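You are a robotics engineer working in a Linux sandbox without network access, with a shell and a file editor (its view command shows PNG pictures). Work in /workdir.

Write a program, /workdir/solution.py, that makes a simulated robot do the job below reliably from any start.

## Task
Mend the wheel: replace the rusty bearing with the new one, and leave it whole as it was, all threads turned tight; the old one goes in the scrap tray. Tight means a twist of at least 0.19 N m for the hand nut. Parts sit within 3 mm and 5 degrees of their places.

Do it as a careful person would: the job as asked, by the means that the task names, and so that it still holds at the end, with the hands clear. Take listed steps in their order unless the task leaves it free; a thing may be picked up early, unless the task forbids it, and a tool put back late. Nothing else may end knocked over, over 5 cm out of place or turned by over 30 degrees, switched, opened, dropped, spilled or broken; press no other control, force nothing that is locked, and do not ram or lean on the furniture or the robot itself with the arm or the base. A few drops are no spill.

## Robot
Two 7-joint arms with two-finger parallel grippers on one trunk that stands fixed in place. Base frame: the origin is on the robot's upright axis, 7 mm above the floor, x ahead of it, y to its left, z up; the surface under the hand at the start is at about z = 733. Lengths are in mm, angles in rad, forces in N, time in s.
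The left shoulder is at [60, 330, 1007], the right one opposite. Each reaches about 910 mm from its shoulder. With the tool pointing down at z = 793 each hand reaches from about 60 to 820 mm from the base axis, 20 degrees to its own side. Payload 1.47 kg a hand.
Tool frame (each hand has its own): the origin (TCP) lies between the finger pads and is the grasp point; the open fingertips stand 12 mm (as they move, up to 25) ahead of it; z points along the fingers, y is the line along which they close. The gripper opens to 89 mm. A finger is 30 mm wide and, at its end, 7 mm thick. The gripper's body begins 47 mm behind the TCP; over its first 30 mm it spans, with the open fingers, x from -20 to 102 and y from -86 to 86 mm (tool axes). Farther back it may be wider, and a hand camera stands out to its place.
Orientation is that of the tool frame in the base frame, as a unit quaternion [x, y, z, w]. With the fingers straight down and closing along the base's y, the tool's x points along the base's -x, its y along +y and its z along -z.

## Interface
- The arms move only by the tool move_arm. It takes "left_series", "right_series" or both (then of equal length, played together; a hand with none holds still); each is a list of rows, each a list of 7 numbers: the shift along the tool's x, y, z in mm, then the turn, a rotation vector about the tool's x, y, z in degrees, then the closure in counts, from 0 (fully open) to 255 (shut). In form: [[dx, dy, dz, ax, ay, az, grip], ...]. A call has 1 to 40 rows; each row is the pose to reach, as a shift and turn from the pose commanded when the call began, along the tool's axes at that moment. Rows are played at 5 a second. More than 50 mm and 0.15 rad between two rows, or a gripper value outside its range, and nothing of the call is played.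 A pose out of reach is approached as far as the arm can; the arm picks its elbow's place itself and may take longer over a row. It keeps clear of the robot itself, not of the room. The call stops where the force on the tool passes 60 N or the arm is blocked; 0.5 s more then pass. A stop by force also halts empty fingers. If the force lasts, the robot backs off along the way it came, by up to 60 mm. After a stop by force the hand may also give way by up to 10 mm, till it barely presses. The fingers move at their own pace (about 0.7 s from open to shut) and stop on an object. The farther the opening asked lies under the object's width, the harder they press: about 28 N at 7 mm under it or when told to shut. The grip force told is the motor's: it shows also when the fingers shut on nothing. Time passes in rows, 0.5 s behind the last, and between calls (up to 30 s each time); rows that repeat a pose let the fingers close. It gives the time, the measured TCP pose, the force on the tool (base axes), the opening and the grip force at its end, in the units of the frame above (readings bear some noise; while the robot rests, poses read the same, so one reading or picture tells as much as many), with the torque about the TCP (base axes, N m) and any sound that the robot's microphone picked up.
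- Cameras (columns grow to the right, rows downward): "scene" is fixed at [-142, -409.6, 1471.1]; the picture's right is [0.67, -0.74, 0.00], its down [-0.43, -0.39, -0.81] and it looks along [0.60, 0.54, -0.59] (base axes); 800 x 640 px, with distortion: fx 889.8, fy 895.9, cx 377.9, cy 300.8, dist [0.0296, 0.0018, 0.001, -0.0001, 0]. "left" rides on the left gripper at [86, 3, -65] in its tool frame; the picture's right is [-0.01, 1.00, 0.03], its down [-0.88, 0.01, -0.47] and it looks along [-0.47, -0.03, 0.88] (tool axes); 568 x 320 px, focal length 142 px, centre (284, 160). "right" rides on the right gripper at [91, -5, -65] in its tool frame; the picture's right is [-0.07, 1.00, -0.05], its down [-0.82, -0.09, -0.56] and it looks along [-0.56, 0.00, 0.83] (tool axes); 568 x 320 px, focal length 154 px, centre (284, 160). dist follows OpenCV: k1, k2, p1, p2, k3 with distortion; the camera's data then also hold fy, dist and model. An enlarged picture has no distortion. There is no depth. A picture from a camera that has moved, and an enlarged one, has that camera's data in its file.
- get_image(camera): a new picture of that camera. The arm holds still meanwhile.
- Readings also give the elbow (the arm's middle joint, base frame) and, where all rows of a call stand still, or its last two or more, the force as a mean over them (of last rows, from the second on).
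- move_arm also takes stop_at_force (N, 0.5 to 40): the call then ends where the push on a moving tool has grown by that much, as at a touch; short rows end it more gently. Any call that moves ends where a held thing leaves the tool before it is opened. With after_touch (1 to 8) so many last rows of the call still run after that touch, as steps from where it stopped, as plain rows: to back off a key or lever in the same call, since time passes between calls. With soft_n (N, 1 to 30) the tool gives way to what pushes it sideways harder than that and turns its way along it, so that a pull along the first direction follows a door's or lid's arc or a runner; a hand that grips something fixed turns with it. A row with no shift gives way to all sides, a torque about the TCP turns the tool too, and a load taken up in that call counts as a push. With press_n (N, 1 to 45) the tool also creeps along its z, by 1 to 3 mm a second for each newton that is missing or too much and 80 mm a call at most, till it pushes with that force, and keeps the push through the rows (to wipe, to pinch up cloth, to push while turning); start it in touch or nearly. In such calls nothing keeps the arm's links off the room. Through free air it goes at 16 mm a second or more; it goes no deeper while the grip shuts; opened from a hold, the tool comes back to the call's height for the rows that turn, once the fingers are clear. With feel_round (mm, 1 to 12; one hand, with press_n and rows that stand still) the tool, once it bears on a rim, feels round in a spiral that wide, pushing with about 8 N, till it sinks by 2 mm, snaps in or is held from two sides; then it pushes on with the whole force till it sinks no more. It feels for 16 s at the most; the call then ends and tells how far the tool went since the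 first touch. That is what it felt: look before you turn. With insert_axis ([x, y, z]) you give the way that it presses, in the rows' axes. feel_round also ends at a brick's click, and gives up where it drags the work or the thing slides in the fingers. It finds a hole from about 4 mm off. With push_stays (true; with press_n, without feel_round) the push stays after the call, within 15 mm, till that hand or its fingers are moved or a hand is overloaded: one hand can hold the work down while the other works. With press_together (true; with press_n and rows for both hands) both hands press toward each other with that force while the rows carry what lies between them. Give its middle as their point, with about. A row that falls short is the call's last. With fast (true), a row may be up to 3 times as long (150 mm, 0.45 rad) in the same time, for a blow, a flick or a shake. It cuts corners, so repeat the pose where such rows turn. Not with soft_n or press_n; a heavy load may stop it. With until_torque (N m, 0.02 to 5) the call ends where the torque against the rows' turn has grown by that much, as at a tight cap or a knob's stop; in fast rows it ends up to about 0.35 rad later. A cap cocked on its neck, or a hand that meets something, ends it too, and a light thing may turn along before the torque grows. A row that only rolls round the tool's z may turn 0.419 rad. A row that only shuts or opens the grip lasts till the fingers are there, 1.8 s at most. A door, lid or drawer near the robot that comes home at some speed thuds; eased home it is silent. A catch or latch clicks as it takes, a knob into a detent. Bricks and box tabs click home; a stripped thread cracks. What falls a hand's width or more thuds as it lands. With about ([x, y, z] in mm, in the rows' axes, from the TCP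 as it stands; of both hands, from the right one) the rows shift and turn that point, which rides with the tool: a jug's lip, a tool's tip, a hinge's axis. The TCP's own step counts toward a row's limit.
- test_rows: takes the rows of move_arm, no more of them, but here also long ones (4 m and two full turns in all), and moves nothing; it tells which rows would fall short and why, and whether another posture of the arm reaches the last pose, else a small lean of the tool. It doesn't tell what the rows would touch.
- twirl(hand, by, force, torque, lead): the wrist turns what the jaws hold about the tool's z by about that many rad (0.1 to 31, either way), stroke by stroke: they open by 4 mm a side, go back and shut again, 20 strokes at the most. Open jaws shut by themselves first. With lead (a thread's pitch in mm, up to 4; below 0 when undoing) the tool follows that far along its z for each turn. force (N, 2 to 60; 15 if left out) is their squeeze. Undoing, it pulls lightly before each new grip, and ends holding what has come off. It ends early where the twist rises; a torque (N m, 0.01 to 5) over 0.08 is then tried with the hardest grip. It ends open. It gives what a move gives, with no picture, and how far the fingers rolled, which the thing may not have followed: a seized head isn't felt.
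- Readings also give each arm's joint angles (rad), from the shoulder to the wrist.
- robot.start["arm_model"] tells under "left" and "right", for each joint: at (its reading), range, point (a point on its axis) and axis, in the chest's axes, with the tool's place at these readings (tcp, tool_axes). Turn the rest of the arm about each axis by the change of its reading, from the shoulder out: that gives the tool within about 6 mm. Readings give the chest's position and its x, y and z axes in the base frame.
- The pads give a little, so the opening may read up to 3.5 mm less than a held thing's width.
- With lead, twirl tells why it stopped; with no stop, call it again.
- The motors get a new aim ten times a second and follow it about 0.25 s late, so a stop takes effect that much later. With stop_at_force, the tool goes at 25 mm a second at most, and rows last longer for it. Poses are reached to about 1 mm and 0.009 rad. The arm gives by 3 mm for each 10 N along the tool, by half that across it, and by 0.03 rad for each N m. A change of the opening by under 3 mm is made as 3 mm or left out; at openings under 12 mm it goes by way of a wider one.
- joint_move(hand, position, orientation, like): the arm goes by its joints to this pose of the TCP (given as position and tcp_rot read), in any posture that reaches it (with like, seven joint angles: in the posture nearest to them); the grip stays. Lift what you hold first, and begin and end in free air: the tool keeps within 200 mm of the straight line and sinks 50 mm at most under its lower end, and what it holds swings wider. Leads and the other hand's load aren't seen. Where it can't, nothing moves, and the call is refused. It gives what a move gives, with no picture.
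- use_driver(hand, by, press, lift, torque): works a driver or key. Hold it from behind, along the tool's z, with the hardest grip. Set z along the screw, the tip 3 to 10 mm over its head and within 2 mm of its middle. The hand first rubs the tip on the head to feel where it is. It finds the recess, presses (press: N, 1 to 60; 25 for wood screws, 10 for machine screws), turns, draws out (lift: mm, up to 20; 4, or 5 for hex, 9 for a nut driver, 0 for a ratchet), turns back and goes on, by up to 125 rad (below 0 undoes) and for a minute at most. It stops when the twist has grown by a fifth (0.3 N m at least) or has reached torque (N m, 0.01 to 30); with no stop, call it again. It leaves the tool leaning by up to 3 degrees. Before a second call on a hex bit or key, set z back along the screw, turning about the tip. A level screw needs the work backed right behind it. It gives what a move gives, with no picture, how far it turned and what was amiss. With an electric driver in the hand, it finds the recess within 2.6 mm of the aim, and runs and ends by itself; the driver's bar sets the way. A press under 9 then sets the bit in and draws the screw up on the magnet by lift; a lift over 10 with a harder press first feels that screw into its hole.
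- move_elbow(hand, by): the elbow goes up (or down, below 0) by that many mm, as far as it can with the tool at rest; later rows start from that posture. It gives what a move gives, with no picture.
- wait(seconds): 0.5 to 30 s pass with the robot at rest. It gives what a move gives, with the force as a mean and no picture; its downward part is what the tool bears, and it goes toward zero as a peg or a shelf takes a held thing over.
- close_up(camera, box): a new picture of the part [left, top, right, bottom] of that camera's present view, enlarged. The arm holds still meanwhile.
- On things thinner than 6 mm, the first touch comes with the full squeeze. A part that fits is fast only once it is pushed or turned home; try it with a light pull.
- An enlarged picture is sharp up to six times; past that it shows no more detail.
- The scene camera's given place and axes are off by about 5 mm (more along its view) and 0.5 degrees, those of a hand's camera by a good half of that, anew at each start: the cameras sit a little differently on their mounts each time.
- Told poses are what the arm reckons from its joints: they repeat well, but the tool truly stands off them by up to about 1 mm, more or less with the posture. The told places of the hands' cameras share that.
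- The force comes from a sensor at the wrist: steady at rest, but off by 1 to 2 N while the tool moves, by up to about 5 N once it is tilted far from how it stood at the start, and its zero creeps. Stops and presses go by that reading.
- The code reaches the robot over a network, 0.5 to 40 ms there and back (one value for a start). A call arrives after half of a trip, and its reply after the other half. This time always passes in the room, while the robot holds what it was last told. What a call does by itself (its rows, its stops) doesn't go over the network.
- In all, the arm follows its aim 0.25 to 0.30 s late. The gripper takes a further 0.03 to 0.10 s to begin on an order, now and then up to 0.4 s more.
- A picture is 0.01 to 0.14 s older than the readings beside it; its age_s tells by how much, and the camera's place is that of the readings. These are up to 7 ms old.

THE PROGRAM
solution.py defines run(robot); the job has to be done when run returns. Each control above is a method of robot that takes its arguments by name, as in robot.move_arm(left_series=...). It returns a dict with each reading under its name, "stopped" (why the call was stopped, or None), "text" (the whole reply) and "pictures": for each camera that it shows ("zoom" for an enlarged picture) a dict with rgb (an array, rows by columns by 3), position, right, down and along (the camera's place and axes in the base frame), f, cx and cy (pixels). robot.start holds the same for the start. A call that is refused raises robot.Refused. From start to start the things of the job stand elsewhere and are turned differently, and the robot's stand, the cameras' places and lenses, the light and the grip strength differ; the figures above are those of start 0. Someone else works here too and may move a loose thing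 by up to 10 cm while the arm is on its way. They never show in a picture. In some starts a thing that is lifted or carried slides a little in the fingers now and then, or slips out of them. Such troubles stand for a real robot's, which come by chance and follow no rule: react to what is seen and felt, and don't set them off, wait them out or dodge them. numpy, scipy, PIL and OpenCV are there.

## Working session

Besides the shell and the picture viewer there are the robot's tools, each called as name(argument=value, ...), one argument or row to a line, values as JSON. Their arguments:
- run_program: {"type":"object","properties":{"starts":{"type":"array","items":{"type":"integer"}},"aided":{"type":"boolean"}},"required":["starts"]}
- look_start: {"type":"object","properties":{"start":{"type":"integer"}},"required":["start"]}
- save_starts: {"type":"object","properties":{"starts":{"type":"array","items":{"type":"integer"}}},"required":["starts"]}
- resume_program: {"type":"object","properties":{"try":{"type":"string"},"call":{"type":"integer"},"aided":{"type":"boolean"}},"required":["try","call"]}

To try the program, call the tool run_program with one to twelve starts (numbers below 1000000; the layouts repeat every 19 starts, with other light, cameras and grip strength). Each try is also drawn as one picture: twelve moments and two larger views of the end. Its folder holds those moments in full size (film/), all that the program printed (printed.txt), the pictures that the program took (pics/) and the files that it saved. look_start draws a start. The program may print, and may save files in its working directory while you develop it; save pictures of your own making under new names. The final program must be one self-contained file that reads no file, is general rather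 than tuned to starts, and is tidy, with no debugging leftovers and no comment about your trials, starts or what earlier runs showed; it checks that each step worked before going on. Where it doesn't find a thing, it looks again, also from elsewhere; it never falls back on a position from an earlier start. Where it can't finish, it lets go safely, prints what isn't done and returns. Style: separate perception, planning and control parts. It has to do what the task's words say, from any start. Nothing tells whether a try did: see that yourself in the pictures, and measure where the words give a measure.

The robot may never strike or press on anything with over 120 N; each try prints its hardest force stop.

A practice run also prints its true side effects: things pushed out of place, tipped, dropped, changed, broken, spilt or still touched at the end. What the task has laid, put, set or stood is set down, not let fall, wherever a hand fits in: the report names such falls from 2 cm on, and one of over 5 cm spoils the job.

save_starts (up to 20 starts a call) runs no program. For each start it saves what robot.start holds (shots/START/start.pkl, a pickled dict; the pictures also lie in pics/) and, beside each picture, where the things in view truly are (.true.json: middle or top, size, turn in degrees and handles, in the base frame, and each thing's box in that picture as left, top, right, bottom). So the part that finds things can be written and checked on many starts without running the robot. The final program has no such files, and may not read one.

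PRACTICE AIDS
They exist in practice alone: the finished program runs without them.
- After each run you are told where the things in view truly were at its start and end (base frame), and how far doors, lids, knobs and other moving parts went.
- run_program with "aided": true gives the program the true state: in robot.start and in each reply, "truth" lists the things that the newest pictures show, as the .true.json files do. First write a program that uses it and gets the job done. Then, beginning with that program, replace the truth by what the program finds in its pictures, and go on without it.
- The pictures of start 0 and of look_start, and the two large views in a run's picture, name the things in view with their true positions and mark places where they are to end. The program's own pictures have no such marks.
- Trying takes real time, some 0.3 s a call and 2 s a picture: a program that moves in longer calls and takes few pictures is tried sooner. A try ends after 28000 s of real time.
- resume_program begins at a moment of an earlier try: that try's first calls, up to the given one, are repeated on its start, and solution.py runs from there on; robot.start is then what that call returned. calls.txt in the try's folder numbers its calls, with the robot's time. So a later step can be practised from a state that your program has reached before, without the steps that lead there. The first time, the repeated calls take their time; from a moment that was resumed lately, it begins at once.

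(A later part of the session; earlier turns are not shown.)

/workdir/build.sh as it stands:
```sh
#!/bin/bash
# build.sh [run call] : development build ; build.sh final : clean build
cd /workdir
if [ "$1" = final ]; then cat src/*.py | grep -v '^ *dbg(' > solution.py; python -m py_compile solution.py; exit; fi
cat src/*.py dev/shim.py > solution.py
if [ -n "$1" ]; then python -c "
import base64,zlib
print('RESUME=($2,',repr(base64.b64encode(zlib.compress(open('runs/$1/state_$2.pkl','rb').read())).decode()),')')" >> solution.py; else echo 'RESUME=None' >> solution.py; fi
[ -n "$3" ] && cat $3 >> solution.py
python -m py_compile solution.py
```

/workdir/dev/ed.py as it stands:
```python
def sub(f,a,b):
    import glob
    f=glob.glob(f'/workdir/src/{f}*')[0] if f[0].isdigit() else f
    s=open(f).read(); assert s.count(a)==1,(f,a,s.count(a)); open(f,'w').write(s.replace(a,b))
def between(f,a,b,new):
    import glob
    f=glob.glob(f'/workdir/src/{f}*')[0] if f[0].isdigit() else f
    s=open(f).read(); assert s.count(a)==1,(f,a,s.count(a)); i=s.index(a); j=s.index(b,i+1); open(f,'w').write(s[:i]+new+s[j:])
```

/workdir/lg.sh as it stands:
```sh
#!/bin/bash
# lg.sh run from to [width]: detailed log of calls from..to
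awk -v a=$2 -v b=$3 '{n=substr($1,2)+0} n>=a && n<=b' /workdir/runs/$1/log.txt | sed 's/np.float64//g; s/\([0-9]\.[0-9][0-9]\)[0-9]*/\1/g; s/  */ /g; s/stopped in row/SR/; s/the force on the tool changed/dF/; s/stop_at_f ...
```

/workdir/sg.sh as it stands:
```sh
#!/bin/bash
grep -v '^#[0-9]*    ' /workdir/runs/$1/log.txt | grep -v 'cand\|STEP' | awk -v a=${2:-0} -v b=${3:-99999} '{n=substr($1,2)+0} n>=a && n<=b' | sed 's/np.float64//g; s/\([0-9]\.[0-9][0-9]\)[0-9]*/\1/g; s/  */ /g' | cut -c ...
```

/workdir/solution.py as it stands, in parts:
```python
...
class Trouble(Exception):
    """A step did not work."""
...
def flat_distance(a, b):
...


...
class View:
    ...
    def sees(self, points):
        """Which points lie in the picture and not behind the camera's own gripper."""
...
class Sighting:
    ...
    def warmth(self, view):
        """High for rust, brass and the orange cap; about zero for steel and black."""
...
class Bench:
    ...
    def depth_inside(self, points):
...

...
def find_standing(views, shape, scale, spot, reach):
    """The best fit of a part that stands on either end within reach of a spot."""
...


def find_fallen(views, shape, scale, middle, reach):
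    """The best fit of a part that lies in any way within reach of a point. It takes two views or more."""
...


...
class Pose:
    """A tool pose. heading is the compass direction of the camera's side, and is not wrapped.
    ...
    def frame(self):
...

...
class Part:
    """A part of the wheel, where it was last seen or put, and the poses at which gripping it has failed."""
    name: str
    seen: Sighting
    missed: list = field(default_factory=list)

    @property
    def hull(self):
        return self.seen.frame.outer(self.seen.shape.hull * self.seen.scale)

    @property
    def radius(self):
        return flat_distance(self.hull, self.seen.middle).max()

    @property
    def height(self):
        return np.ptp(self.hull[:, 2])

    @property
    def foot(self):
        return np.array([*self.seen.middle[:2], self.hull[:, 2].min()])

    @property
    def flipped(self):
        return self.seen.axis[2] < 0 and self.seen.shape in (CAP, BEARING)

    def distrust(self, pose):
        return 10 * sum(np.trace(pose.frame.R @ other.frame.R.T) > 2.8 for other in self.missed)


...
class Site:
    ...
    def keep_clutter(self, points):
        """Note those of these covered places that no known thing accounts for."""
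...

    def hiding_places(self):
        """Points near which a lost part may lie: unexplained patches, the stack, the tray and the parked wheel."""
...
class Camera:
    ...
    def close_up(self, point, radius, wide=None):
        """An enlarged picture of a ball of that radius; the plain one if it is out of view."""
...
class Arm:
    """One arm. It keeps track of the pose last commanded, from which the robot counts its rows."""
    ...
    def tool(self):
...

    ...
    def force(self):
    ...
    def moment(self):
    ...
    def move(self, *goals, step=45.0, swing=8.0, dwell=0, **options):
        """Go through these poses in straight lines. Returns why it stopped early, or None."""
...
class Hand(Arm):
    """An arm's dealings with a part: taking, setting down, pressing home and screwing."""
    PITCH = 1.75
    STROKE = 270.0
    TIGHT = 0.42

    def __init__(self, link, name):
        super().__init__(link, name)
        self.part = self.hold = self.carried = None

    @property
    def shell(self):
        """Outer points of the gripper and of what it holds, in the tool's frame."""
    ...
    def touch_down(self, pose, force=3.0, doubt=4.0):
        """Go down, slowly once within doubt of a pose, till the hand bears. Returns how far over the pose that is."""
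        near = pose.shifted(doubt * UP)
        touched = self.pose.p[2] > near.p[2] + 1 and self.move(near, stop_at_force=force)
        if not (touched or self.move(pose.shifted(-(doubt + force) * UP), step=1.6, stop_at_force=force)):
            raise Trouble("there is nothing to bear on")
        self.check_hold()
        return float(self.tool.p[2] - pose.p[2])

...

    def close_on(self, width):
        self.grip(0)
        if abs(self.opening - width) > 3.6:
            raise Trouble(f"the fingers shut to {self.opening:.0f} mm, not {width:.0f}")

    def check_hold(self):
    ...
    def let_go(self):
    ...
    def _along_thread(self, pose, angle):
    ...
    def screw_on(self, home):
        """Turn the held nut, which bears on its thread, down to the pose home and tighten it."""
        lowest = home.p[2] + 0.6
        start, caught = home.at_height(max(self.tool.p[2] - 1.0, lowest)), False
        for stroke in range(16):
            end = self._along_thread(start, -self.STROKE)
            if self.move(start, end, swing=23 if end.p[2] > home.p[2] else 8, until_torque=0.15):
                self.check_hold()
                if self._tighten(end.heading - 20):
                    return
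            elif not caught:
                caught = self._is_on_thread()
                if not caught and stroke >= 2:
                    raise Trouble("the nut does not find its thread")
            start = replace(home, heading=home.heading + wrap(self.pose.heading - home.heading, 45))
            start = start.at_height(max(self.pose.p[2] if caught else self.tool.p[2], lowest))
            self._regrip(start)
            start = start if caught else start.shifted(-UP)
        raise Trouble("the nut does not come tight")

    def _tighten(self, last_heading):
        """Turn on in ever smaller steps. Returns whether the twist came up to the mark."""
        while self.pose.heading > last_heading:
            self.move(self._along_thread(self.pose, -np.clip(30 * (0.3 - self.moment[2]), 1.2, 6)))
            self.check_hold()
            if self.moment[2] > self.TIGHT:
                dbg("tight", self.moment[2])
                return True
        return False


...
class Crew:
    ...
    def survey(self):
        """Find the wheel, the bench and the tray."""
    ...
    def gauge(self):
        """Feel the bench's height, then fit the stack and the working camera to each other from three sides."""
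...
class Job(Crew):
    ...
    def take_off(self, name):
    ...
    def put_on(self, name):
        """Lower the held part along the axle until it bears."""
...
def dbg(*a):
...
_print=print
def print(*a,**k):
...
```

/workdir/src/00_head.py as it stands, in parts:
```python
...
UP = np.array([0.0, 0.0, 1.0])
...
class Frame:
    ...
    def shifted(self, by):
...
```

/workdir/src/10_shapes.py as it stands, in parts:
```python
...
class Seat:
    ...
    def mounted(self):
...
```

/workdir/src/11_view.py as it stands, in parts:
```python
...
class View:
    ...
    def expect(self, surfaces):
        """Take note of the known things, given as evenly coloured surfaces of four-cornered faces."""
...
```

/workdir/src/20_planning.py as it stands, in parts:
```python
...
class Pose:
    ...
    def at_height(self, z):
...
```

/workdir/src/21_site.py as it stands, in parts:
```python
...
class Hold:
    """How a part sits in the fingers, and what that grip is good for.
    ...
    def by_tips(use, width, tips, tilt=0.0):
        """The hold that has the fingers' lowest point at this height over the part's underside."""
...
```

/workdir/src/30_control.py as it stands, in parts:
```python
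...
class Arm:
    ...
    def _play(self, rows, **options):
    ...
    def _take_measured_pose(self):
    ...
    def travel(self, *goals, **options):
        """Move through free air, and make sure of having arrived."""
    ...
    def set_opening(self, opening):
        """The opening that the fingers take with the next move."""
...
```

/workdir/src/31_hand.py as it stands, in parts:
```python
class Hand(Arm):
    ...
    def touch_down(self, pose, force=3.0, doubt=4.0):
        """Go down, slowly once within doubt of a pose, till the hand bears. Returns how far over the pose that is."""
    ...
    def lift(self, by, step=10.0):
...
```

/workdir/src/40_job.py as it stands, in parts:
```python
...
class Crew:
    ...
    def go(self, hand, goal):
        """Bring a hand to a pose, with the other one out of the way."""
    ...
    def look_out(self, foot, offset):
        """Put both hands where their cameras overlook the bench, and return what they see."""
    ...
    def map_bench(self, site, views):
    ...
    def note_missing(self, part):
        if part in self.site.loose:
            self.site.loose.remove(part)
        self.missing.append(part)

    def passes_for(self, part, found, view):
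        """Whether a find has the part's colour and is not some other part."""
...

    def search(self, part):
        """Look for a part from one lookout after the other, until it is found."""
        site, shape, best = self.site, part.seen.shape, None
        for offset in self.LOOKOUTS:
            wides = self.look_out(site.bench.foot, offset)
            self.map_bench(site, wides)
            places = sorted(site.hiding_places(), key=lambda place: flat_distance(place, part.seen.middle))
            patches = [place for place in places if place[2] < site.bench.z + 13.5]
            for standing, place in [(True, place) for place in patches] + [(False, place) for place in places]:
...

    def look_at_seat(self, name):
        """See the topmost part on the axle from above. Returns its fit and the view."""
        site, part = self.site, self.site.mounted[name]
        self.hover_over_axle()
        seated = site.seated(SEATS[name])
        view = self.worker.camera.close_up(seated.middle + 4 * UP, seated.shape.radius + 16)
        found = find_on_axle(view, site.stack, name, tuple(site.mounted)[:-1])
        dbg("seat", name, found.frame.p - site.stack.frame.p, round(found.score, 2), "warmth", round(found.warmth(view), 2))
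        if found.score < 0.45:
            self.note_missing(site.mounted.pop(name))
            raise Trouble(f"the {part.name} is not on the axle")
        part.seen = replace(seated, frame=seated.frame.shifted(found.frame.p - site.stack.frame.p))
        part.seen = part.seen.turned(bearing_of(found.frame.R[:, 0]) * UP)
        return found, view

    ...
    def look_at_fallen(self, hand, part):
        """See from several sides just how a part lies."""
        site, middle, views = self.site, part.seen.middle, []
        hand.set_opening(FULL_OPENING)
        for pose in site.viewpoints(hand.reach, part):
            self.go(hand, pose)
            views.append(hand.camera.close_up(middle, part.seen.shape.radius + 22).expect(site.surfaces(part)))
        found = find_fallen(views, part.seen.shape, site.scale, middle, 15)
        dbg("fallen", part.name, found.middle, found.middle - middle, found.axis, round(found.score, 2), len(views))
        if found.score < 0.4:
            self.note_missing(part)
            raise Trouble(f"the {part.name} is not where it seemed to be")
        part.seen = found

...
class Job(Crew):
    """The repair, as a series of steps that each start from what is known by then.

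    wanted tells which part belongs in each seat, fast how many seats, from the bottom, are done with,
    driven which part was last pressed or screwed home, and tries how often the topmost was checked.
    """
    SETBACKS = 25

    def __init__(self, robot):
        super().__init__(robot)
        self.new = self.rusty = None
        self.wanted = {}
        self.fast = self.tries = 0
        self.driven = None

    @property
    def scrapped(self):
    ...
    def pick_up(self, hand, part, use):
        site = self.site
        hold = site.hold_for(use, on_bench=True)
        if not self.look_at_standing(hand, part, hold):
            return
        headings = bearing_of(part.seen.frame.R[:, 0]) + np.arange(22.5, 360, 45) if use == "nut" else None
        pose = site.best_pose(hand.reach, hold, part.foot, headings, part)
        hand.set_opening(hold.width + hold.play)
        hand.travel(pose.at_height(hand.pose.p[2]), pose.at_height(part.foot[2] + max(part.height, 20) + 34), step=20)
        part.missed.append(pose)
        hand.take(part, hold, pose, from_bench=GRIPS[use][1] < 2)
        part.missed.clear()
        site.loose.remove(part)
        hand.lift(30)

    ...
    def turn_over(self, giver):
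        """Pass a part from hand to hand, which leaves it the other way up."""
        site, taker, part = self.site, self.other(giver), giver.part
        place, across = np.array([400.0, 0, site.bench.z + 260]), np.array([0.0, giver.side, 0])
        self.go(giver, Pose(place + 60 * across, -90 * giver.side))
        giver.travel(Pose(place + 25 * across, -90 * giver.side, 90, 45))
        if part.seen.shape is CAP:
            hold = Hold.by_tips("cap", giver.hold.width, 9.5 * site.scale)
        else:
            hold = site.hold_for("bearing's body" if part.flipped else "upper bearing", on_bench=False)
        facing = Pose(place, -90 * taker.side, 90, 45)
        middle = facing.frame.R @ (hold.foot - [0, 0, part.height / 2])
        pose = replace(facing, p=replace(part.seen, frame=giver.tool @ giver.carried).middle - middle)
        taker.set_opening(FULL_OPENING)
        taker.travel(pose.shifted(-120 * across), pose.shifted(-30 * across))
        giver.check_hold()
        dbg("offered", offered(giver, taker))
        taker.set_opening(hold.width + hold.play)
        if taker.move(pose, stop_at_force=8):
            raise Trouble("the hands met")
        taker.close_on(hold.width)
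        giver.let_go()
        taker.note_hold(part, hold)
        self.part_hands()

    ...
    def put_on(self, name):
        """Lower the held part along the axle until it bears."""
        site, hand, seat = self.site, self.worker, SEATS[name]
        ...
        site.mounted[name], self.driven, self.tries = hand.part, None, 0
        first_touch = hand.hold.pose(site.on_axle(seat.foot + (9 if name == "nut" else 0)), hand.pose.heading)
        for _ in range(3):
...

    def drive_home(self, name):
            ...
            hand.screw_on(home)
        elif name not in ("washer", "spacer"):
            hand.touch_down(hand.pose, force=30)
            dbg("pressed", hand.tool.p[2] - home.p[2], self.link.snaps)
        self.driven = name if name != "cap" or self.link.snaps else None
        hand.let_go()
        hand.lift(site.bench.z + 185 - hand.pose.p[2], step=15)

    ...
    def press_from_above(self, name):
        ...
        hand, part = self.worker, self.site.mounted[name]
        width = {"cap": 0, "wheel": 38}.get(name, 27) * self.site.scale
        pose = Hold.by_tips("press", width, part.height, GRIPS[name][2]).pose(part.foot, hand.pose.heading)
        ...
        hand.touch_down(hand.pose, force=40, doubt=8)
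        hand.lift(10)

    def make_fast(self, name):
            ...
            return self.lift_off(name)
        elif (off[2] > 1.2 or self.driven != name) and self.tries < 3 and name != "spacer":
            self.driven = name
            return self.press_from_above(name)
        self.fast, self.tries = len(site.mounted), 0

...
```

```bash
cd /workdir && cat > f.sh <<'E'
#!/bin/bash
./lg.sh $1 $2 $3 330 | sed 's/ q=\[[^]]*\]//; s/move_ . //; s/(left hand)//; s/(right hand)//; s/ t=[0-9.]*//' | grep -v 'STEP\|cand' | cut -c1-${4:-150}
E
chmod +x f.sh; grep -c pop runs/016_start3/log.txt; ./f.sh 016_start4 533 550 120; ./f.sh 016_start9 521 524 130;  ls runs/016_start4 | grep state_5
cat > /tmp/x.py <<'E'
def _w(self):
    hand, part = self.worker, self.site.mounted["cap"]
    self.look_at_seat("cap")
    pose = Hold.by_tips("press", 0, part.height, 0).pose(part.foot, hand.pose.heading)
    hand.set_opening(0)
    hand.travel(pose.at_height(max(hand.pose.p[2], pose.p[2] + 8)), pose.shifted(8 * UP), step=20, dwell=3)
    hand.touch_down(pose, force=5)
    for n in (10,15,20,25,30,35,40,45):
        hand._play([[0.0]*6+[hand.closure]]*6, press_n=n)
    hand._take_measured_pose(); hand.lift(20)
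    self.look_at_seat("cap")
Job.work=_w
E
```

```text
1
#533 seat cap [0. 0. 1.78] 0.91 warmth 1.74
#534 p=[542.2 51.4 933. ] h=-30.0 tl=-0.1 F=[-0.1,-0.5,-0.5] Mz=0.01 o=0.0 
#535 p=[541. 51.3 929.9] h=-30.0 tl=-0.1 F=[-0.1,-0.3,-0.4] Mz=0.01 o=0.0 {'saf': 5} 
#536 p=[541.8 51.1 925. ] h=-30.0 tl=-0.1 F=[-0.3,-0.3,0.3] Mz=0.01 o=0.0 {'saf': 5} ['SR 7 : dF']
#537 p=[542. 51.2 925. ] h=-29.8 tl=0.3 F=[-0.6,-0.3,2.7] Mz=0.01 o=0.0 {'saf': 40} ['SR 16 : dF']
#538 p=[541.5 51.8 934.1] h=-29.9 tl=0.3 F=[-0.1,-0.4,-0.6] Mz=0.01 o=0.0 
#539 p=[541.6 52. 930.8] h=-30.3 tl=-0.3 F=[-0.4,-0.4,-0.5] Mz=0.03 o=85.6 
#541 seat cap [0. 0. 1.69] 0.9 warmth 1.72
#542 p=[541.3 51.1 933.1] h=-30.3 tl=-0.3 F=[-0.3,-0.4,-0.5] Mz=0.01 o=0.0 
#543 p=[542.1 51.2 929. ] h=-30.3 tl=-0.3 F=[-0.3,-0.5,-0.5] Mz=0.01 o=0.0 {'saf': 5} 
#544 p=[542.2 50.8 925.1] h=-30.3 tl=-0.3 F=[-0.3,-0.4,0.1] Mz=0.01 o=0.0 {'saf': 5} ['SR 7 : dF']
#545 p=[542.7 51. 925. ] h=-30.1 tl=0.2 F=[-0.6,0.1,2.8] Mz=0.01 o=0.0 {'saf': 40} ['SR 16 : dF']
#546 p=[542.1 51.1 934.1] h=-30.3 tl=0.2 F=[-0.3,-0.5,-0.5] Mz=0.01 o=0.0 
#547 p=[541.4 51.7 930.9] h=-29.9 tl=-0.3 F=[-0.2,-0.3,-0.4] Mz=0.01 o=88.7 
#549 seat cap [0. 0. 1.77] 0.94 warmth 1.69
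#550 p=[ 299.1 480.2 1057.6] h=32.0 tl=-0.2 F=[0.0,-0.3,-0.2] Mz=0.01 o=88.7 
#550 real 680.11 cpu 27.47
#521 p=[524.7 93.9 923.4] h=-26.8 tl=-0.1 F=[0.4,0.7,0.4] Mz=0.01 o=0.0 {'saf': 5} 
#522 p=[525. 93.8 919.5] h=-26.8 tl=-0.1 F=[0.3,0.4,1.0] Mz=0.02 o=0.0 {'saf': 5} ['SR 6 : dF']
#523 p=[524.9 94.7 918.1] h=-26.8 tl=0.1 F=[0.6,1.0,1.8] Mz=0.02 o=0.0 {'saf': 40} ['heard: snap','SR 17 : dF']
#524 p=[524.5 93.6 928.1] h=-26.8 tl=-0.0 F=[0.2,0.8,-0.1] Mz=0.02 o=0.0 
state_510.pkl
state_513.pkl
state_521.pkl
state_530.pkl
state_538.pkl
state_546.pkl
state_549.pkl
state_59.pkl
```

```bash
cd /workdir && ./build.sh 016_start4 530 /tmp/x.py
```

```text
(no output)
```

resume_program(
  try="016_start4",
  call=530,
)

```text
start 4: the program crashed; ended at 749 s after 2 calls; force stops 1, the hardest at 65 N; side effects: scrap tray was pushed out of place; picture: runs/017_start4/film.png
truly, at the start (base frame, mm): bearing middle [658.0, -30.0, 756.0], turned 81.0 degrees; tyred wheel middle [542.0, 52.0, 825.0], turned -92.0 degrees; bearing middle [542.0, 52.0, 849.0], turned -92.0 degrees; thrust washer middle [542.0, 52.0, 861.0], turned -92.0 degrees; hand nut middle [542.0, 52.0, 870.0], turned -92.0 degrees; axle cap middle [542.0, 52.0, 887.0], turned -92.0 degrees; scrap tray top [408.0, 23.0, 750.0], turned 142.0 degrees; wood block middle [445.0, 209.0, 754.0], turned -132.0 degrees; scrap tray middle [408.0, 23.0, 761.0], turned 142.0 degrees
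truly, at the end (base frame, mm): bearing middle [543.0, 53.0, 861.0], turned 144.0 degrees; brass spacer middle [382.0, 154.0, 760.0], turned -91.0 degrees; tyred wheel middle [631.0, 224.0, 771.0], turned -83.0 degrees; bearing middle [571.0, -146.0, 756.0], turned -112.0 degrees; thrust washer middle [382.0, -116.0, 748.0], turned -116.0 degrees; hand nut middle [377.0, -113.0, 756.0], turned 155.0 degrees; axle cap middle [592.0, -65.0, 756.0], turned -109.0 degrees; rusty bearing middle [480.0, -91.0, 764.0], turned -104.0 degrees; scrap tray top [515.0, -88.0, 760.0], turned 157.0 degrees; scrap tray middle [513.0, -87.0, 770.0], turned 157.0 degrees; leaflet middle [814.0, 66.0, 886.0], turned -94.0 degrees; wood block middle [445.0, 209.0, 754.0], turned -132.0 degrees
truly, parts that move: light switch rocker turns from -7 (shut) to 7 (open) degrees: 7 at the start, 7 to 7 on the way, 7 at the end
Traceback (most recent call last):
  File "solution.py", line 2049, in run
    try: _run(robot)
         ~~~~^^^^^^^
  File "solution.py", line 2012, in run
    Job(robot).work()
    ~~~~~~~~~~~~~~~^^
  File "solution.py", line 2096, in _w
    self.look_at_seat("cap")
    ~~~~~~~~~~~~~~~~~^^^^^^^
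  File "solution.py", line 1593, in look_at_seat
    self.hover_over_axle()
    ~~~~~~~~~~~~~~~~~~~~^^
  File "solution.py", line 1542, in hover_over_axle
    self.go(self.worker, Pose(spot, self.worker.reach.outward(spot) + swing))
    ~~~~~~~^^^^^^^^^^^^^^^^^^^^^^^^^^^^^^^^^^^^^^^^^^^^^^^^^^^^^^^^^^^^^^^^^^
  File "solution.py", line 1456, in go
    hand.travel(*self.site.route(hand.pose, goal, hand.shell), step=30 if hand.part else 45)
    ~~~~~~~~~~~^^^^^^^^^^^^^^^^^^^^^^^^^^^^^^^^^^^^^^^^^^^^^^^^^^^^^^^^^^^^^^^^^^^^^^^^^^^^^
  File "solution.py", line 1254, in travel
    raise Trouble(f"the {self.name} arm did not get there: {stopped}")
<run_path>.Trouble: the left arm did not get there: None
```

```bash
cd /workdir && cat > /tmp/x.py <<'E'
def _dh(self,name):
    hand=self.worker; hand.let_go(); hand.lift(self.site.bench.z + 185 - hand.pose.p[2], step=15)
Job.drive_home=_dh
def _w(self):
    self.survey(); self.gauge(); self.take_off("cap"); self.put_on("cap")
    hand, part = self.worker, self.site.mounted["cap"]
    self.look_at_seat("cap")
    pose = Hold.by_tips("press", 0, part.height, 0).pose(part.foot, hand.pose.heading)
    hand.set_opening(0)
    hand.travel(pose.at_height(max(hand.pose.p[2], pose.p[2] + 8)), pose.shifted(8 * UP), step=20, dwell=3)
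    hand.touch_down(pose, force=5)
    for n in (15,25,30,35,40,45):
        hand._play([[0.0]*6+[hand.closure]]*6, press_n=n)
        if self.link.snaps: break
    print('snap',self.link.snaps,n)
    hand._take_measured_pose(); hand.lift(20)
    self.look_at_seat("cap")
Job.work=_w
E
./build.sh; cat /tmp/x.py >> solution.py
```

```text
(no output)
```

run_program(
  starts=[3,4],
)

```text
start 3: the program crashed; ended at 80 s after 70 calls; force stops 0; side effects: hub cap is still touched; picture: runs/018_start3/film.png
truly, at the start (base frame, mm): bearing middle [390.0, -25.0, 742.0], turned 157.0 degrees; tyred wheel middle [613.0, 33.0, 809.0], turned -133.0 degrees; bearing middle [613.0, 33.0, 833.0], turned -133.0 degrees; thrust washer middle [613.0, 33.0, 844.0], turned -133.0 degrees; hand nut middle [613.0, 33.0, 854.0], turned 49.0 degrees; axle cap middle [613.0, 33.0, 870.0], turned -133.0 degrees; scrap tray top [516.0, 100.0, 736.0], turned -51.0 degrees; scrap tray middle [516.0, 100.0, 748.0], turned -51.0 degrees
truly, at the end (base frame, mm): bearing middle [390.0, -25.0, 742.0], turned 157.0 degrees; tyred wheel middle [613.0, 33.0, 809.0], turned -133.0 degrees; bearing middle [613.0, 33.0, 833.0], turned -133.0 degrees; thrust washer middle [613.0, 33.0, 844.0], turned -133.0 degrees; hand nut middle [613.0, 33.0, 854.0], turned 49.0 degrees; axle cap middle [613.0, 33.0, 870.0], turned -133.0 degrees; scrap tray top [516.0, 100.0, 736.0], turned -51.0 degrees; scrap tray middle [516.0, 100.0, 748.0], turned -51.0 degrees; wood block middle [642.0, 154.0, 739.0], turned -169.0 degrees; leaflet middle [785.0, -116.0, 868.0], turned -117.0 degrees; door middle [289.0, -913.0, 991.0], turned to 0.0 degrees (shut 0.0, open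 100.0)
truly, parts that move: door turns from 0 (shut) to 100 (open) degrees: 0 at the start, 0 to 0 on the way, 0 at the end
snap 1 40
Traceback (most recent call last):
  File "solution.py", line 2049, in run
    try: _run(robot)
         ~~~~^^^^^^^
  File "solution.py", line 2012, in run
    Job(robot).work()
    ~~~~~~~~~~~~~~~^^
  File "solution.py", line 2109, in _w
    hand._take_measured_pose(); hand.lift(20)
                                ~~~~~~~~~^^^^
  File "solution.py", line 1349, in lift
    self.travel(self.pose.shifted(by * UP), step=step)
    ~~~~~~~~~~~^^^^^^^^^^^^^^^^^^^^^^^^^^^^^^^^^^^^^^^
  File "solution.py", line 1254, in travel
    raise Trouble(f"the {self.name} arm did not get there: {stopped}")
<run_path>.Trouble: the left arm did not get there: None

start 4: the program crashed; ended at 81 s after 70 calls; force stops 0; side effects: hub cap is still touched; picture: runs/018_start4/film.png
truly, at the start (base frame, mm): bearing middle [658.0, -30.0, 756.0], turned 81.0 degrees; tyred wheel middle [542.0, 52.0, 825.0], turned -92.0 degrees; bearing middle [542.0, 52.0, 849.0], turned -92.0 degrees; thrust washer middle [542.0, 52.0, 861.0], turned -92.0 degrees; hand nut middle [542.0, 52.0, 870.0], turned -92.0 degrees; axle cap middle [542.0, 52.0, 887.0], turned -92.0 degrees; scrap tray top [408.0, 23.0, 750.0], turned 142.0 degrees; wood block middle [445.0, 209.0, 754.0], turned -132.0 degrees; scrap tray middle [408.0, 23.0, 761.0], turned 142.0 degrees
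truly, at the end (base frame, mm): bearing middle [658.0, -30.0, 756.0], turned 81.0 degrees; tyred wheel middle [542.0, 52.0, 825.0], turned -92.0 degrees; bearing middle [542.0, 52.0, 849.0], turned -92.0 degrees; thrust washer middle [542.0, 52.0, 861.0], turned -92.0 degrees; hand nut middle [542.0, 52.0, 870.0], turned -92.0 degrees; axle cap middle [542.0, 52.0, 887.0], turned -92.0 degrees; scrap tray top [408.0, 23.0, 750.0], turned 142.0 degrees; scrap tray middle [408.0, 23.0, 761.0], turned 142.0 degrees; wood block middle [445.0, 209.0, 754.0], turned -132.0 degrees; leaflet middle [814.0, 66.0, 886.0], turned -94.0 degrees
snap 1 40
Traceback (most recent call last):
  File "solution.py", line 2049, in run
    try: _run(robot)
         ~~~~^^^^^^^
  File "solution.py", line 2012, in run
    Job(robot).work()
    ~~~~~~~~~~~~~~~^^
  File "solution.py", line 2109, in _w
    hand._take_measured_pose(); hand.lift(20)
                                ~~~~~~~~~^^^^
  File "solution.py", line 1349, in lift
    self.travel(self.pose.shifted(by * UP), step=step)
    ~~~~~~~~~~~^^^^^^^^^^^^^^^^^^^^^^^^^^^^^^^^^^^^^^^
  File "solution.py", line 1254, in travel
    raise Trouble(f"the {self.name} arm did not get there: {stopped}")
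<run_path>.Trouble: the left arm did not get there: None
```

```bash
cd /workdir && ./f.sh 018_start4 47 50 110; ./f.sh 018_start4 63 70 230;  ./f.sh 018_start3 64 70 110; grep -h ' stack\|helper' runs/01[68]_start4/log.txt; grep -c . runs/016_start4/calls.txt; sed -n '1,2p' runs/018_start4/calls.txt | cut -c1-200
```

```text
#47 p=[541. 51.7 931. ] h=-30.0 tl=0.1 F=[0.0,-0.1,0.0] Mz=0.0 o=39.7 
#48 p=[541.8 51.8 909.9] h=-30.0 tl=-0.0 F=[-0.1,-0.1,0.0] Mz=0.0 o=39.7 {'saf': 5} 
#49 p=[541.5 51.8 905.1] h=-30.0 tl=-0.0 F=[0.2,-0.2,0.1] Mz=0.01 o=39.7 {'saf': 5} 
#50 p=[541.5 51.6 905.1] h=-30.0 tl=-0.0 F=[0.3,-0.8,0.1] Mz=-0.01 o=25.1 
#63 p=[541.1 51.2 926.7] h=-30.0 tl=0.0 F=[-0.3,-0.5,-0.2] Mz=0.01 o=0.0 {'saf': 5} 
#64 p=[542.3 51.2 922.4] h=-30.0 tl=0.0 F=[-0.2,-0.1,0.6] Mz=0.01 o=0.0 {'saf': 5} ['SR 7 : dF']
#65 p=[542.5 50.8 922.2] h=-30.0 tl=0.3 F=[-3.9,2.5,14.9] Mz=0.01 o=0.0 {'press_n': 15} 
#66 p=[542.5 50.8 922.1] h=-30.0 tl=0.5 F=[-8.2,5.2,24.6] Mz=0.01 o=0.0 {'press_n': 25} 
#67 p=[542.5 50.8 922. ] h=-30.0 tl=0.5 F=[-10.3,6.6,29.3] Mz=0.01 o=0.0 {'press_n': 30} 
#68 p=[542.5 50.7 921.9] h=-30.0 tl=0.5 F=[-13.1,8.3,35.5] Mz=0.02 o=0.0 {'press_n': 35} 
#69 p=[542.3 50.8 921. ] h=-30.0 tl=0.4 F=[-14.6,9.4,39.1] Mz=0.01 o=0.0 {'press_n': 40} ['heard: snap']
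#70 p=[542.4 51.2 921.2] h=-30.0 tl=-0.0 F=[-1.5,1.1,9.1] Mz=0.0 o=0.0 
#70 real 65.26 cpu 7.85
#64 p=[613.7 33.7 904.9] h=-28.2 tl=-0.1 F=[-0.4,0.2,0.6] Mz=0.0 o=0.0 {'saf': 5} ['SR 5 : dF']
#65 p=[613.7 33.4 904.7] h=-28.2 tl=0.1 F=[-7.2,4.0,15.5] Mz=0.0 o=0.0 {'press_n': 15} 
#66 p=[613.7 33.4 904.5] h=-28.2 tl=0.2 F=[-11.9,6.8,25.1] Mz=0.0 o=0.0 {'press_n': 25} 
#67 p=[613.6 33.5 904.5] h=-28.2 tl=0.4 F=[-13.2,6.9,30.0] Mz=0.0 o=0.0 {'press_n': 30} 
#68 p=[613.9 33.4 904.1] h=-28.2 tl=0.3 F=[-17.0,9.6,35.9] Mz=0.0 o=0.0 {'press_n': 35} 
#69 p=[613.6 33.7 903.2] h=-28.2 tl=0.4 F=[-19.0,10.8,39.1] Mz=-0.02 o=0.0 {'press_n': 40} ['heard: snap']
#70 p=[613.7 33.7 903.4] h=-28.2 tl=0.1 F=[-5.8,3.3,12.9] Mz=0.0 o=0.0 
#70 real 68.32 cpu 7.83
#59 stack [541.86  51.41 746.4 ] 1.000103255280041 0.8842285632318818
#33 stack [541.54  51.39 746.3 ] 0.9884503970530666 0.8883556889705214
#42 helper 0.8584386144763508 [ 2.74  0.22 -0.34] [-0.42  0.18  0.34]
550
1 0.1 s get_image
2 0.2 s get_image
```

```bash
cd /workdir && ./sg.sh 016_start4 225 290 | grep -v ' map' | cut -c1-125; ./sg.sh 016_start13 155 260 | grep -v ' map'| cut -c1-125; ./f.sh 016_start1 311 316 110
```

```text
#227 standing new bearing [657.99 -30.91 756.4 ] [ 0.12 -3.45 0.01] 0.99 0.91 warmth 0.09
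#234 TROUBLE the left arm did not get there: stopped in row 6 (left hand): the held thing left the tool; the commanded pose i
#243 found new bearing [655.35 -31.85 756.4 ] [0. 0. 1.] 0.84
#247 standing new bearing [655.55 -33.06 756.4 ] [ 0.19 -1.21 0. ] 1.00 0.91 warmth 0.09
#252 TROUBLE the fingers shut to 0 mm, not 44 
#258 standing new bearing [656.27 -49.03 756.4 ] [ 0.72 -15.96 0. ] 0.99 0.03 warmth 0.17
#258 TROUBLE the new bearing is not where it was 
#268 found new bearing [ 623.87 -124.41 756.4 ] [0. 0. 1.] 0.83
#272 standing new bearing [ 625.42 -123.67 756.4 ] [1.55 0.74 0. ] 0.99 0.93 warmth 0.1
#281 set down new bearing [661.3 3.72 746.4 ] 19.03 rise -0.11
#287 standing new bearing [659.83 2.52 756.4 ] [-1.47 -1.2 -0. ] 0.99 0.89 warmth 0.09
#165 TROUBLE the right arm did not get there: stopped in row 12 (right hand): the held thing left the tool; the commanded pos
#204 found nut [ 415.61 -175.99 754.34] [0. 0. 1.] 0.69
#210 found cap [ 455. -221.48 757.6 ] [0. 0. 1.] 0.97
#214 seat washer [-0.06 0.27 0. ] 0.94 warmth 0.0
#222 set down washer [ 306.73 -227.38 748.3 ] 22.54 rise 1.43
#227 seat upper bearing [0. 0. 0.16] 0.96 warmth 0.87
#234 tray [332.73 -92.38 778.3 ] [-4. 0. 0.] 101 0.90
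#237 set down rusty bearing [332.53 -93.75 752.3 ] 60.89 rise 0.48
#242 standing rusty bearing [332.22 -93.99 761.6 ] [-0.32 -0.23 -0. ] -1.0 0.89 warmth 0.87
#245 standing new bearing [ 486.55 -236.76 757.6 ] [-1.4 -1.34 -0.1 ] 1.00 0.8 warmth 0.07
#249 TROUBLE the fingers shut to 0 mm, not 32 
#256 standing new bearing [ 466.4 -230. 757.6] [-20.15 6.76 0. ] 1.00 0.22 warmth 0.87
#256 TROUBLE the new bearing is not where it was 
#311 p=[505. 116.5 876.1] h=75.2 tl=0.0 F=[-0.3,0.4,0.1] Mz=0.29 o=36.1 
#312 p=[505. 116.5 876.1] h=74.2 tl=0.0 F=[-0.2,0.3,-0.1] Mz=0.42 o=36.1 
#313 p=[505. 116.5 876.1] h=74.1 tl=0.0 F=[-0.4,-0.6,-0.1] Mz=1.09 o=36.1 
#313 tight 1.09
#314 p=[504.9 116.4 876.1] h=72.2 tl=0.0 F=[-0.1,0.2,-0.2] Mz=0.02 o=50.4 
#315 p=[504.8 116.3 917.5] h=72.2 tl=0.0 F=[0.2,0.4,0.2] Mz=0.01 o=50.4 
#316 p=[504.9 116.4 917.5] h=-25.4 tl=-0.0 F=[-0.1,0.1,-0.1] Mz=0.02 o=88.9 
```

```bash
cd /workdir && python - <<'E'
exec(open('/workdir/dev/ed.py').read())
sub('31','''    def close_on(self, width):''','''    def press(self, force, lowest):
        """Push down in steps, giving way to side loads, up to this force, a snap or this height. Then ease off."""
        free, snaps = self.force, self.link.snaps
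        for _ in range(16):
            load = self.force - free
            if load[2] > force or self.link.snaps > snaps or self.tool.p[2] < lowest:
                break
            if self.move(self.pose.shifted([*load[:2] / 6, -min(4, (force - load[2]) / 2.5 + 0.6)]), step=2.5):
                break
        dbg("pressed", load, self.tool.p[2] - lowest, self.link.snaps)
        self.move(replace(self.pose, p=self.tool.p), step=8)
        self.check_hold()

    def close_on(self, width):''')
sub('31','TIGHT = 0.42','TIGHT = 0.33')
sub('31','''            if self.move(start, end, swing''','''            self.move(start)
            if self.move(end, swing''')
between('31','''        """Turn on in ever smaller''','''            self.check_hold()
            if self.moment''','''        """Turn on in steps, small ones where it is stiff. Returns whether the twist came up to the mark."""
        angle = 0.0
        while self.pose.heading > last_heading:
            angle = 0.7 if self.moment[2] > 0.14 else min(angle + 0.6, 6)
            self.move(self._along_thread(self.pose, -angle))
''')
sub('40','''            hand.touch_down(hand.pose, force=30)
            dbg("pressed", hand.tool.p[2] - home.p[2], self.link.snaps)
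        self.driven = name if name != "cap" or self.link.snaps else None
''','''            hand.press(20, home.p[2] - 1)
        self.driven = name if name in ("nut", "wheel") or self.link.snaps else None
''')
sub('40','''        elif name not in ("washer", "spacer"):''','''        elif name in self.PUSH_FITS:''')
sub('40','''    SETBACKS = 25
''','''    SETBACKS = 25
    PUSH_FITS = {"wheel": 38, "upper bearing": 27, "cap": 0}  # the opening at which the fingertips bear on each
''')
between('40','''        width = {"cap": 0''','        hand.lift(10)','''        width = self.PUSH_FITS[name] * self.site.scale
        pose = Hold.by_tips("press", width, part.height).pose(part.foot, hand.pose.heading)
        hand.set_opening(width)
        hand.travel(pose.at_height(max(hand.pose.p[2], pose.p[2] + 8)), pose.shifted(8 * UP), step=20, dwell=3)
        hand.touch_down(pose, force=5)
        hand.press(48, pose.p[2] - 10)
        self.driven = name if name != "cap" or self.link.snaps else None
''')
sub('40','''        elif (off[2] > 1.2 or self.driven != name) and self.tries < 3 and name != "spacer":
            self.driven = name
''','''        elif name in self.PUSH_FITS and (off[2] > 1.3 or self.driven != name) and self.tries < 3:
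''')
sub('40','(9 if name == "nut" else 0)','(11 if name == "nut" else 0)')
sub('40','''        self.go(giver, Pose(place + 60''','''        while site.bench.depth_inside(place) < 100 and place[0] < min(site.stack.frame.p[0] - 120, 540):
            place[0] += 10
        self.go(giver, Pose(place + 60''')
between('40','    def search(self, part):','    def look_at_seat','''    def finds(self, part, wides):
        """The best fit of a part at each place where it may lie, and how many times as good as a chance fit that is."""
        site, shape, surfaces = self.site, part.seen.shape, self.site.surfaces(part)
        places = sorted(site.hiding_places(), key=lambda place: flat_distance(place, part.seen.middle))
        on_bench = [place for place in places if place[2] < site.bench.z + 13.5]
        for standing, place in [(True, place) for place in on_bench] + [(False, place) for place in places]:
            views = [hand.camera.close_up(place, shape.radius + 32, wide)
                     for hand, wide in zip(self.hands, wides) if wide.sees(place)]
            for view in views if standing else views[1:]:
                if standing:
                    found = find_standing([view], shape, site.scale, np.array([*place[:2], site.bench.z]), 30)
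                else:
                    found = find_fallen([each.expect(surfaces) for each in views], shape, site.scale, place, 24)
                dbg("  cand", standing, place, found.middle, found.axis, round(found.score, 2), round(found.warmth(view), 2))
                if self.passes_for(part, found, view):
                    refuted = sum(np.linalg.norm(found.middle - spot) < 15 for spot in part.not_at)
                    yield found, found.score / (0.34 if standing else 0.17) * 0.6 ** refuted

    def search(self, part):
        """Look for a part from one lookout after the other, until it is found."""
        site, best, best_merit = self.site, None, 1.1
        for offset in self.LOOKOUTS:
            wides = self.look_out(site.bench.foot, offset)
            self.map_bench(site, wides)
            for found, merit in self.finds(part, wides):
                if merit > best_merit:
                    best, best_merit = found, merit
                if merit > 2.1:
                    break
            if best_merit > 1.7:
                break
        if not best:
            raise Trouble(f"the {part.name} is not to be seen")
        dbg("found", part.name, best.middle, best.axis, best.score)
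        part.seen, part.missed = best, []
        self.missing.remove(part)
        site.loose.append(part)
        site.keep_clutter(site.clutter)

''')
sub('40','''            self.site.loose.remove(part)
        self.missing''','''            self.site.loose.remove(part)
            part.not_at.append(part.seen.middle)
        self.missing''')
sub('40','if found.score < 0.4:\n            self.note_missing','if found.score < 0.24:\n            self.note_missing')
sub('21','''where it was last seen or put, and the poses at which gripping it has failed."""''','''where it was last seen or put, and the grips and looks that have failed to find it."""''')
sub('21','''    missed: list = field(default_factory=list)
''','''    missed: list = field(default_factory=list)
    not_at: list = field(default_factory=list)
''')
s=open('src/40_job.py').read().replace('        part.missed.clear()\n','        part.missed, part.not_at = [], []\n'); open('src/40_job.py','w').write(s)
E
cat > dev/drop.py <<'E'
# ---- dev: induced drops ----
_rng=np.random.default_rng(); _D=[0]; _play0=Arm._play; HAZ=0.022; MAXD=5
def _pl(self,rows,**o):
    if getattr(self,'part',None) and not o and self.closure==255 and _D[0]<MAXD and np.abs(np.array(rows)[-1,:3]).max()>20 and self.has_hold and abs(self.force[2])<9:
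        k=_rng.geometric(HAZ)-1
        if k<len(rows):
            _D[0]+=1; dbg('DROP',self.part.name)
            c=255*(1-(self.opening+7)/88.8)
            _play0(self,rows[:k]+[r[:6]+[c] for r in (rows+rows[-1:]*3)[k:k+3]][:40-k]); _play0(self,[[0.0]*6+[255.0]])
            return 'the held thing left the tool'
    return _play0(self,rows,**o)
Arm._play=_pl
_T=[]
def print(*a,**k):
    if k: return _print(*a,**k)
    if 'Setback' not in a[0]: return _print(a[0][:60],len(_T),_D)
    _T.append(a[0])
    if sum(t==a[0] for t in _T[-5:])>=3 and 'left the tool' not in a[0]: _print('ABORT',a[0],len(_T),_D); raise SystemExit
_r2=run
def run(robot):
    try: _r2(robot)
    except SystemExit: pass
E
./build.sh; cat dev/drop.py >> solution.py
cat > tr.sh <<'E'
#!/bin/bash
# tr.sh run: story of troubles
./sg.sh $1 ${2:-0} ${3:-99999} | grep 'DROP\|TROUBLE\|found\|fallen\|rescue\|Error' | grep -v 'left the tool$' | sed 's/TROUBLE the/!/; s/Pose(p=array//; s/, roll.*tilt=/ -> /; s/, play.*//; s/\([0-9][0-9]\)\.[0-9]*/\1/g; s/\(\.[0-9]\)[0-9] /\1 /g; s/stopped in row//; s/arm did not get there/arm/' | cut -c1-95
E
chmod +x tr.sh
```

```text
(no output)
```

run_program(
  starts=[0,2,5,7,10,16],
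)

```text
start 0: the program ran to its end; ended at 838 s after 679 calls; force stops 0; side effects: none; picture: runs/019_start0/film.png
truly, at the start (base frame, mm): bearing middle [311.0, -7.0, 743.0], turned 160.0 degrees; tyred wheel middle [492.0, 56.0, 812.0], turned -91.0 degrees; bearing middle [492.0, 56.0, 836.0], turned -91.0 degrees; thrust washer middle [492.0, 56.0, 848.0], turned -91.0 degrees; hand nut middle [492.0, 56.0, 857.0], turned -91.0 degrees; axle cap middle [492.0, 56.0, 874.0], turned -91.0 degrees; scrap tray top [447.0, -78.0, 737.0], turned -22.0 degrees; wood block middle [397.0, 133.0, 741.0], turned -122.0 degrees; scrap tray middle [447.0, -78.0, 749.0], turned -22.0 degrees
truly, at the end (base frame, mm): 
The wheel is mended. 7 [5]

start 2: the program crashed; ended at 106 s after 134 calls; force stops 0; side effects: none; picture: runs/019_start2/film.png
truly, at the start (base frame, mm): tyred wheel middle [613.0, 7.0, 816.0], turned -134.0 degrees; bearing middle [438.0, 132.0, 751.0], turned 46.0 degrees; thrust washer middle [613.0, 7.0, 851.0], turned -134.0 degrees; hand nut middle [613.0, 7.0, 860.0], turned 11.0 degrees; axle cap middle [613.0, 7.0, 876.0], turned -134.0 degrees; rusty bearing middle [613.0, 7.0, 840.0], turned -134.0 degrees; scrap tray top [542.0, -107.0, 745.0], turned 19.0 degrees; scrap tray middle [542.0, -107.0, 755.0], turned 19.0 degrees; leaflet middle [769.0, -207.0, 880.0], turned -130.0 degrees
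truly, at the end (base frame, mm): 
Traceback (most recent call last):
  File "solution.py", line 2140, in run
    try: _r2(robot)
         ~~~^^^^^^^
  File "solution.py", line 2075, in run
    try: _run(robot)
         ~~~~^^^^^^^
  File "solution.py", line 2038, in run
    Job(robot).work()
    ~~~~~~~~~~~~~~~^^
  File "solution.py", line 2025, in work
    while setbacks < self.SETBACKS and self.step():
                                       ~~~~~~~~~^^
  File "solution.py", line 2112, in _s
    return _step(self)
  File "solution.py", line 1964, in step
    self.rescue(self.hand_for(strays[0].foot, self.worker), strays[0])
    ~~~~~~~~~~~^^^^^^^^^^^^^^^^^^^^^^^^^^^^^^^^^^^^^^^^^^^^^^^^^^^^^^^
  File "solution.py", line 1719, in rescue
    pose, hold = Rescue(site, hand.reach, part).best()
                 ~~~~~~~~~~~~~~~~~~~~~~~~~~~~~~~~~~~^^
  File "solution.py", line 1078, in best
    for option in self._grips(Pose(self.seen.middle, heading, tilt), width)]
                  ~~~~~~~~~~~^^^^^^^^^^^^^^^^^^^^^^^^^^^^^^^^^^^^^^^^^^^^^^
  File "solution.py", line 1107, in _grips
    hold, gain = self._hold(attitude, middle, width, opening)
                 ~~~~~~~~~~^^^^^^^^^^^^^^^^^^^^^^^^^^^^^^^^^^
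  File "solution.py", line 1123, in _hold
    ends = [self.seen.axis @ R] + [-self.seen.axis @ R] * (shape is not CAP or self.seen.axis[2] < -0.5)
                                  ~~~~~~~~~~~~~~~~~~~~~~^~~~~~~~~~~~~~~~~~~~~~~~~~~~~~~~~~~~~~~~~~~~~~~~
TypeError: can't multiply sequence by non-int of type 'numpy.bool'

start 5: the program ran to its end; ended at 531 s after 412 calls; force stops 0; side effects: none; picture: runs/019_start5/film.png
truly, at the start (base frame, mm): tyred wheel middle [564.0, 67.0, 819.0], turned -95.0 degrees; bearing middle [413.0, -165.0, 750.0], turned 129.0 degrees; thrust washer middle [564.0, 67.0, 856.0], turned -95.0 degrees; hand nut middle [564.0, 67.0, 865.0], turned -95.0 degrees; axle cap middle [564.0, 67.0, 882.0], turned -95.0 degrees; rusty bearing middle [564.0, 67.0, 844.0], turned -95.0 degrees; scrap tray top [409.0, 1.0, 744.0], turned 48.0 degrees; wood block middle [491.0, 156.0, 748.0], turned -96.0 degrees; scrap tray middle [409.0, 1.0, 754.0], turned 48.0 degrees
truly, at the end (base frame, mm): tyred wheel middle [564.0, 67.0, 819.0], turned -95.0 degrees; bearing middle [565.0, 67.0, 844.0], turned -42.0 degrees; thrust washer middle [564.0, 68.0, 856.0], turned -103.0 degrees; hand nut middle [564.0, 67.0, 865.0], turned 141.0 degrees; axle cap middle [564.0, 67.0, 882.0], turned -95.0 degrees; rusty bearing middle [405.0, 1.0, 754.0], turned -112.0 degrees; scrap tray top [409.0, 1.0, 744.0], turned 48.0 degrees; touch-up caddy middle [536.0, 552.0, 766.0], turned -98.0 degrees
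The wheel is mended. 2 [1]

start 7: the program ran to its end; ended at 745 s after 557 calls; force stops 0; side effects: hub outer is still touched; picture: runs/019_start7/film.png
truly, at the start (base frame, mm): bearing middle [362.0, -114.0, 747.0], turned -168.0 degrees; tyred wheel middle [483.0, 36.0, 812.0], turned -92.0 degrees; bearing middle [483.0, 36.0, 835.0], turned -92.0 degrees; thrust washer middle [483.0, 36.0, 846.0], turned -92.0 degrees; hand nut middle [483.0, 36.0, 855.0], turned -92.0 degrees; axle cap middle [483.0, 36.0, 871.0], turned -92.0 degrees; scrap tray top [483.0, -96.0, 742.0], turned 13.0 degrees; wood block middle [385.0, 209.0, 745.0], turned -74.0 degrees; scrap tray middle [483.0, -96.0, 754.0], turned 13.0 degrees; leaflet middle [701.0, 15.0, 882.0], turned -89.0 degrees
truly, at the end (base frame, mm): bearing middle [362.0, -114.0, 747.0], turned -168.0 degrees; tyred wheel middle [483.0, 36.0, 812.0], turned -92.0 degrees; bearing middle [308.0, 137.0, 775.0], turned 25.0 degrees; thrust washer middle [512.0, 225.0, 740.0], turned -90.0 degrees; hand nut middle [392.0, 124.0, 744.0], turned -14.0 degrees; axle cap middle [483.0, 155.0, 747.0], turned 10.0 degrees; scrap tray top [483.0, -96.0, 742.0], turned 13.0 degrees; wood block middle [385.0, 209.0, 745.0], turned -74.0 degrees; scrap tray middle [483.0, -96.0, 754.0], turned 13.0 degrees; touch-up caddy middle [402.0, 495.0, 763.0], turned -94.0 degrees; leaflet middle [701.0, 15.0, 882.0], turned -89.0 degrees
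ABORT Setback: the left arm did not get there: None 6 [1]

start 10: the program ran to its end; ended at 544 s after 456 calls; force stops 0; side effects: hub worn on the floor; hub worn was dropped, not set down; picture: runs/019_start10/film.png
truly, at the start (base frame, mm): bearing middle [499.0, -149.0, 751.0], turned -61.0 degrees; tyred wheel middle [558.0, -26.0, 819.0], turned -90.0 degrees; bearing middle [558.0, -26.0, 843.0], turned -90.0 degrees; thrust washer middle [558.0, -26.0, 854.0], turned -90.0 degrees; hand nut middle [558.0, -26.0, 863.0], turned -90.0 degrees; axle cap middle [558.0, -26.0, 880.0], turned -90.0 degrees; scrap tray top [378.0, -201.0, 745.0], turned 172.0 degrees; scrap tray middle [378.0, -201.0, 757.0], turned 172.0 degrees; wood block middle [410.0, 59.0, 748.0], turned -49.0 degrees
truly, at the end (base frame, mm): bearing middle [499.0, -149.0, 751.0], turned -61.0 degrees; brass spacer middle [507.0, -225.0, 756.0], turned -109.0 degrees; tyred wheel middle [547.0, 158.0, 766.0], turned -75.0 degrees; bearing middle [367.0, -85.0, 751.0], turned -82.0 degrees; thrust washer middle [397.0, 156.0, 743.0], turned -66.0 degrees; hand nut middle [567.0, -184.0, 748.0], turned -114.0 degrees; axle cap middle [437.0, -55.0, 751.0], turned 45.0 degrees; scrap tray top [378.0, -201.0, 745.0], turned 172.0 degrees; scrap tray middle [378.0, -201.0, 757.0], turned 172.0 degrees; wood block middle [410.0, 59.0, 748.0], turned -49.0 degrees; leaflet middle [760.0, 40.0, 877.0], turned -96.0 degrees; touch-up caddy middle [527.0, 477.0, 766.0], turned -64.0 degrees
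ABORT Setback: the rusty bearing lies out of reach 7 [4]

start 16: the program ran to its end; ended at 589 s after 457 calls; force stops 0; side effects: none; picture: runs/019_start16/film.png
truly, at the start (base frame, mm): tyred wheel middle [588.0, 45.0, 815.0], turned -129.0 degrees; bearing middle [490.0, 136.0, 750.0], turned 76.0 degrees; thrust washer middle [588.0, 45.0, 850.0], turned -129.0 degrees; hand nut middle [588.0, 45.0, 858.0], turned -129.0 degrees; axle cap middle [588.0, 45.0, 874.0], turned -129.0 degrees; scrap tray top [434.0, -57.0, 745.0], turned 104.0 degrees; scrap tray middle [434.0, -57.0, 755.0], turned 104.0 degrees; light switch rocker middle [737.0, -352.0, 1194.0], turned to 7.0 degrees (shut -7.0, open 7.0)
truly, at the end (base frame, mm): 
truly, parts that move: light switch rocker turns from -7 (shut) to 7 (open) degrees: 7 at the start, 7 to 7 on the way, 7 at the end; door turns from 0 (shut) to 100 (open) degrees: 0 at the start, 0 to 0 on the way, 0 at the end
The wheel is mended. 2 [1]
```

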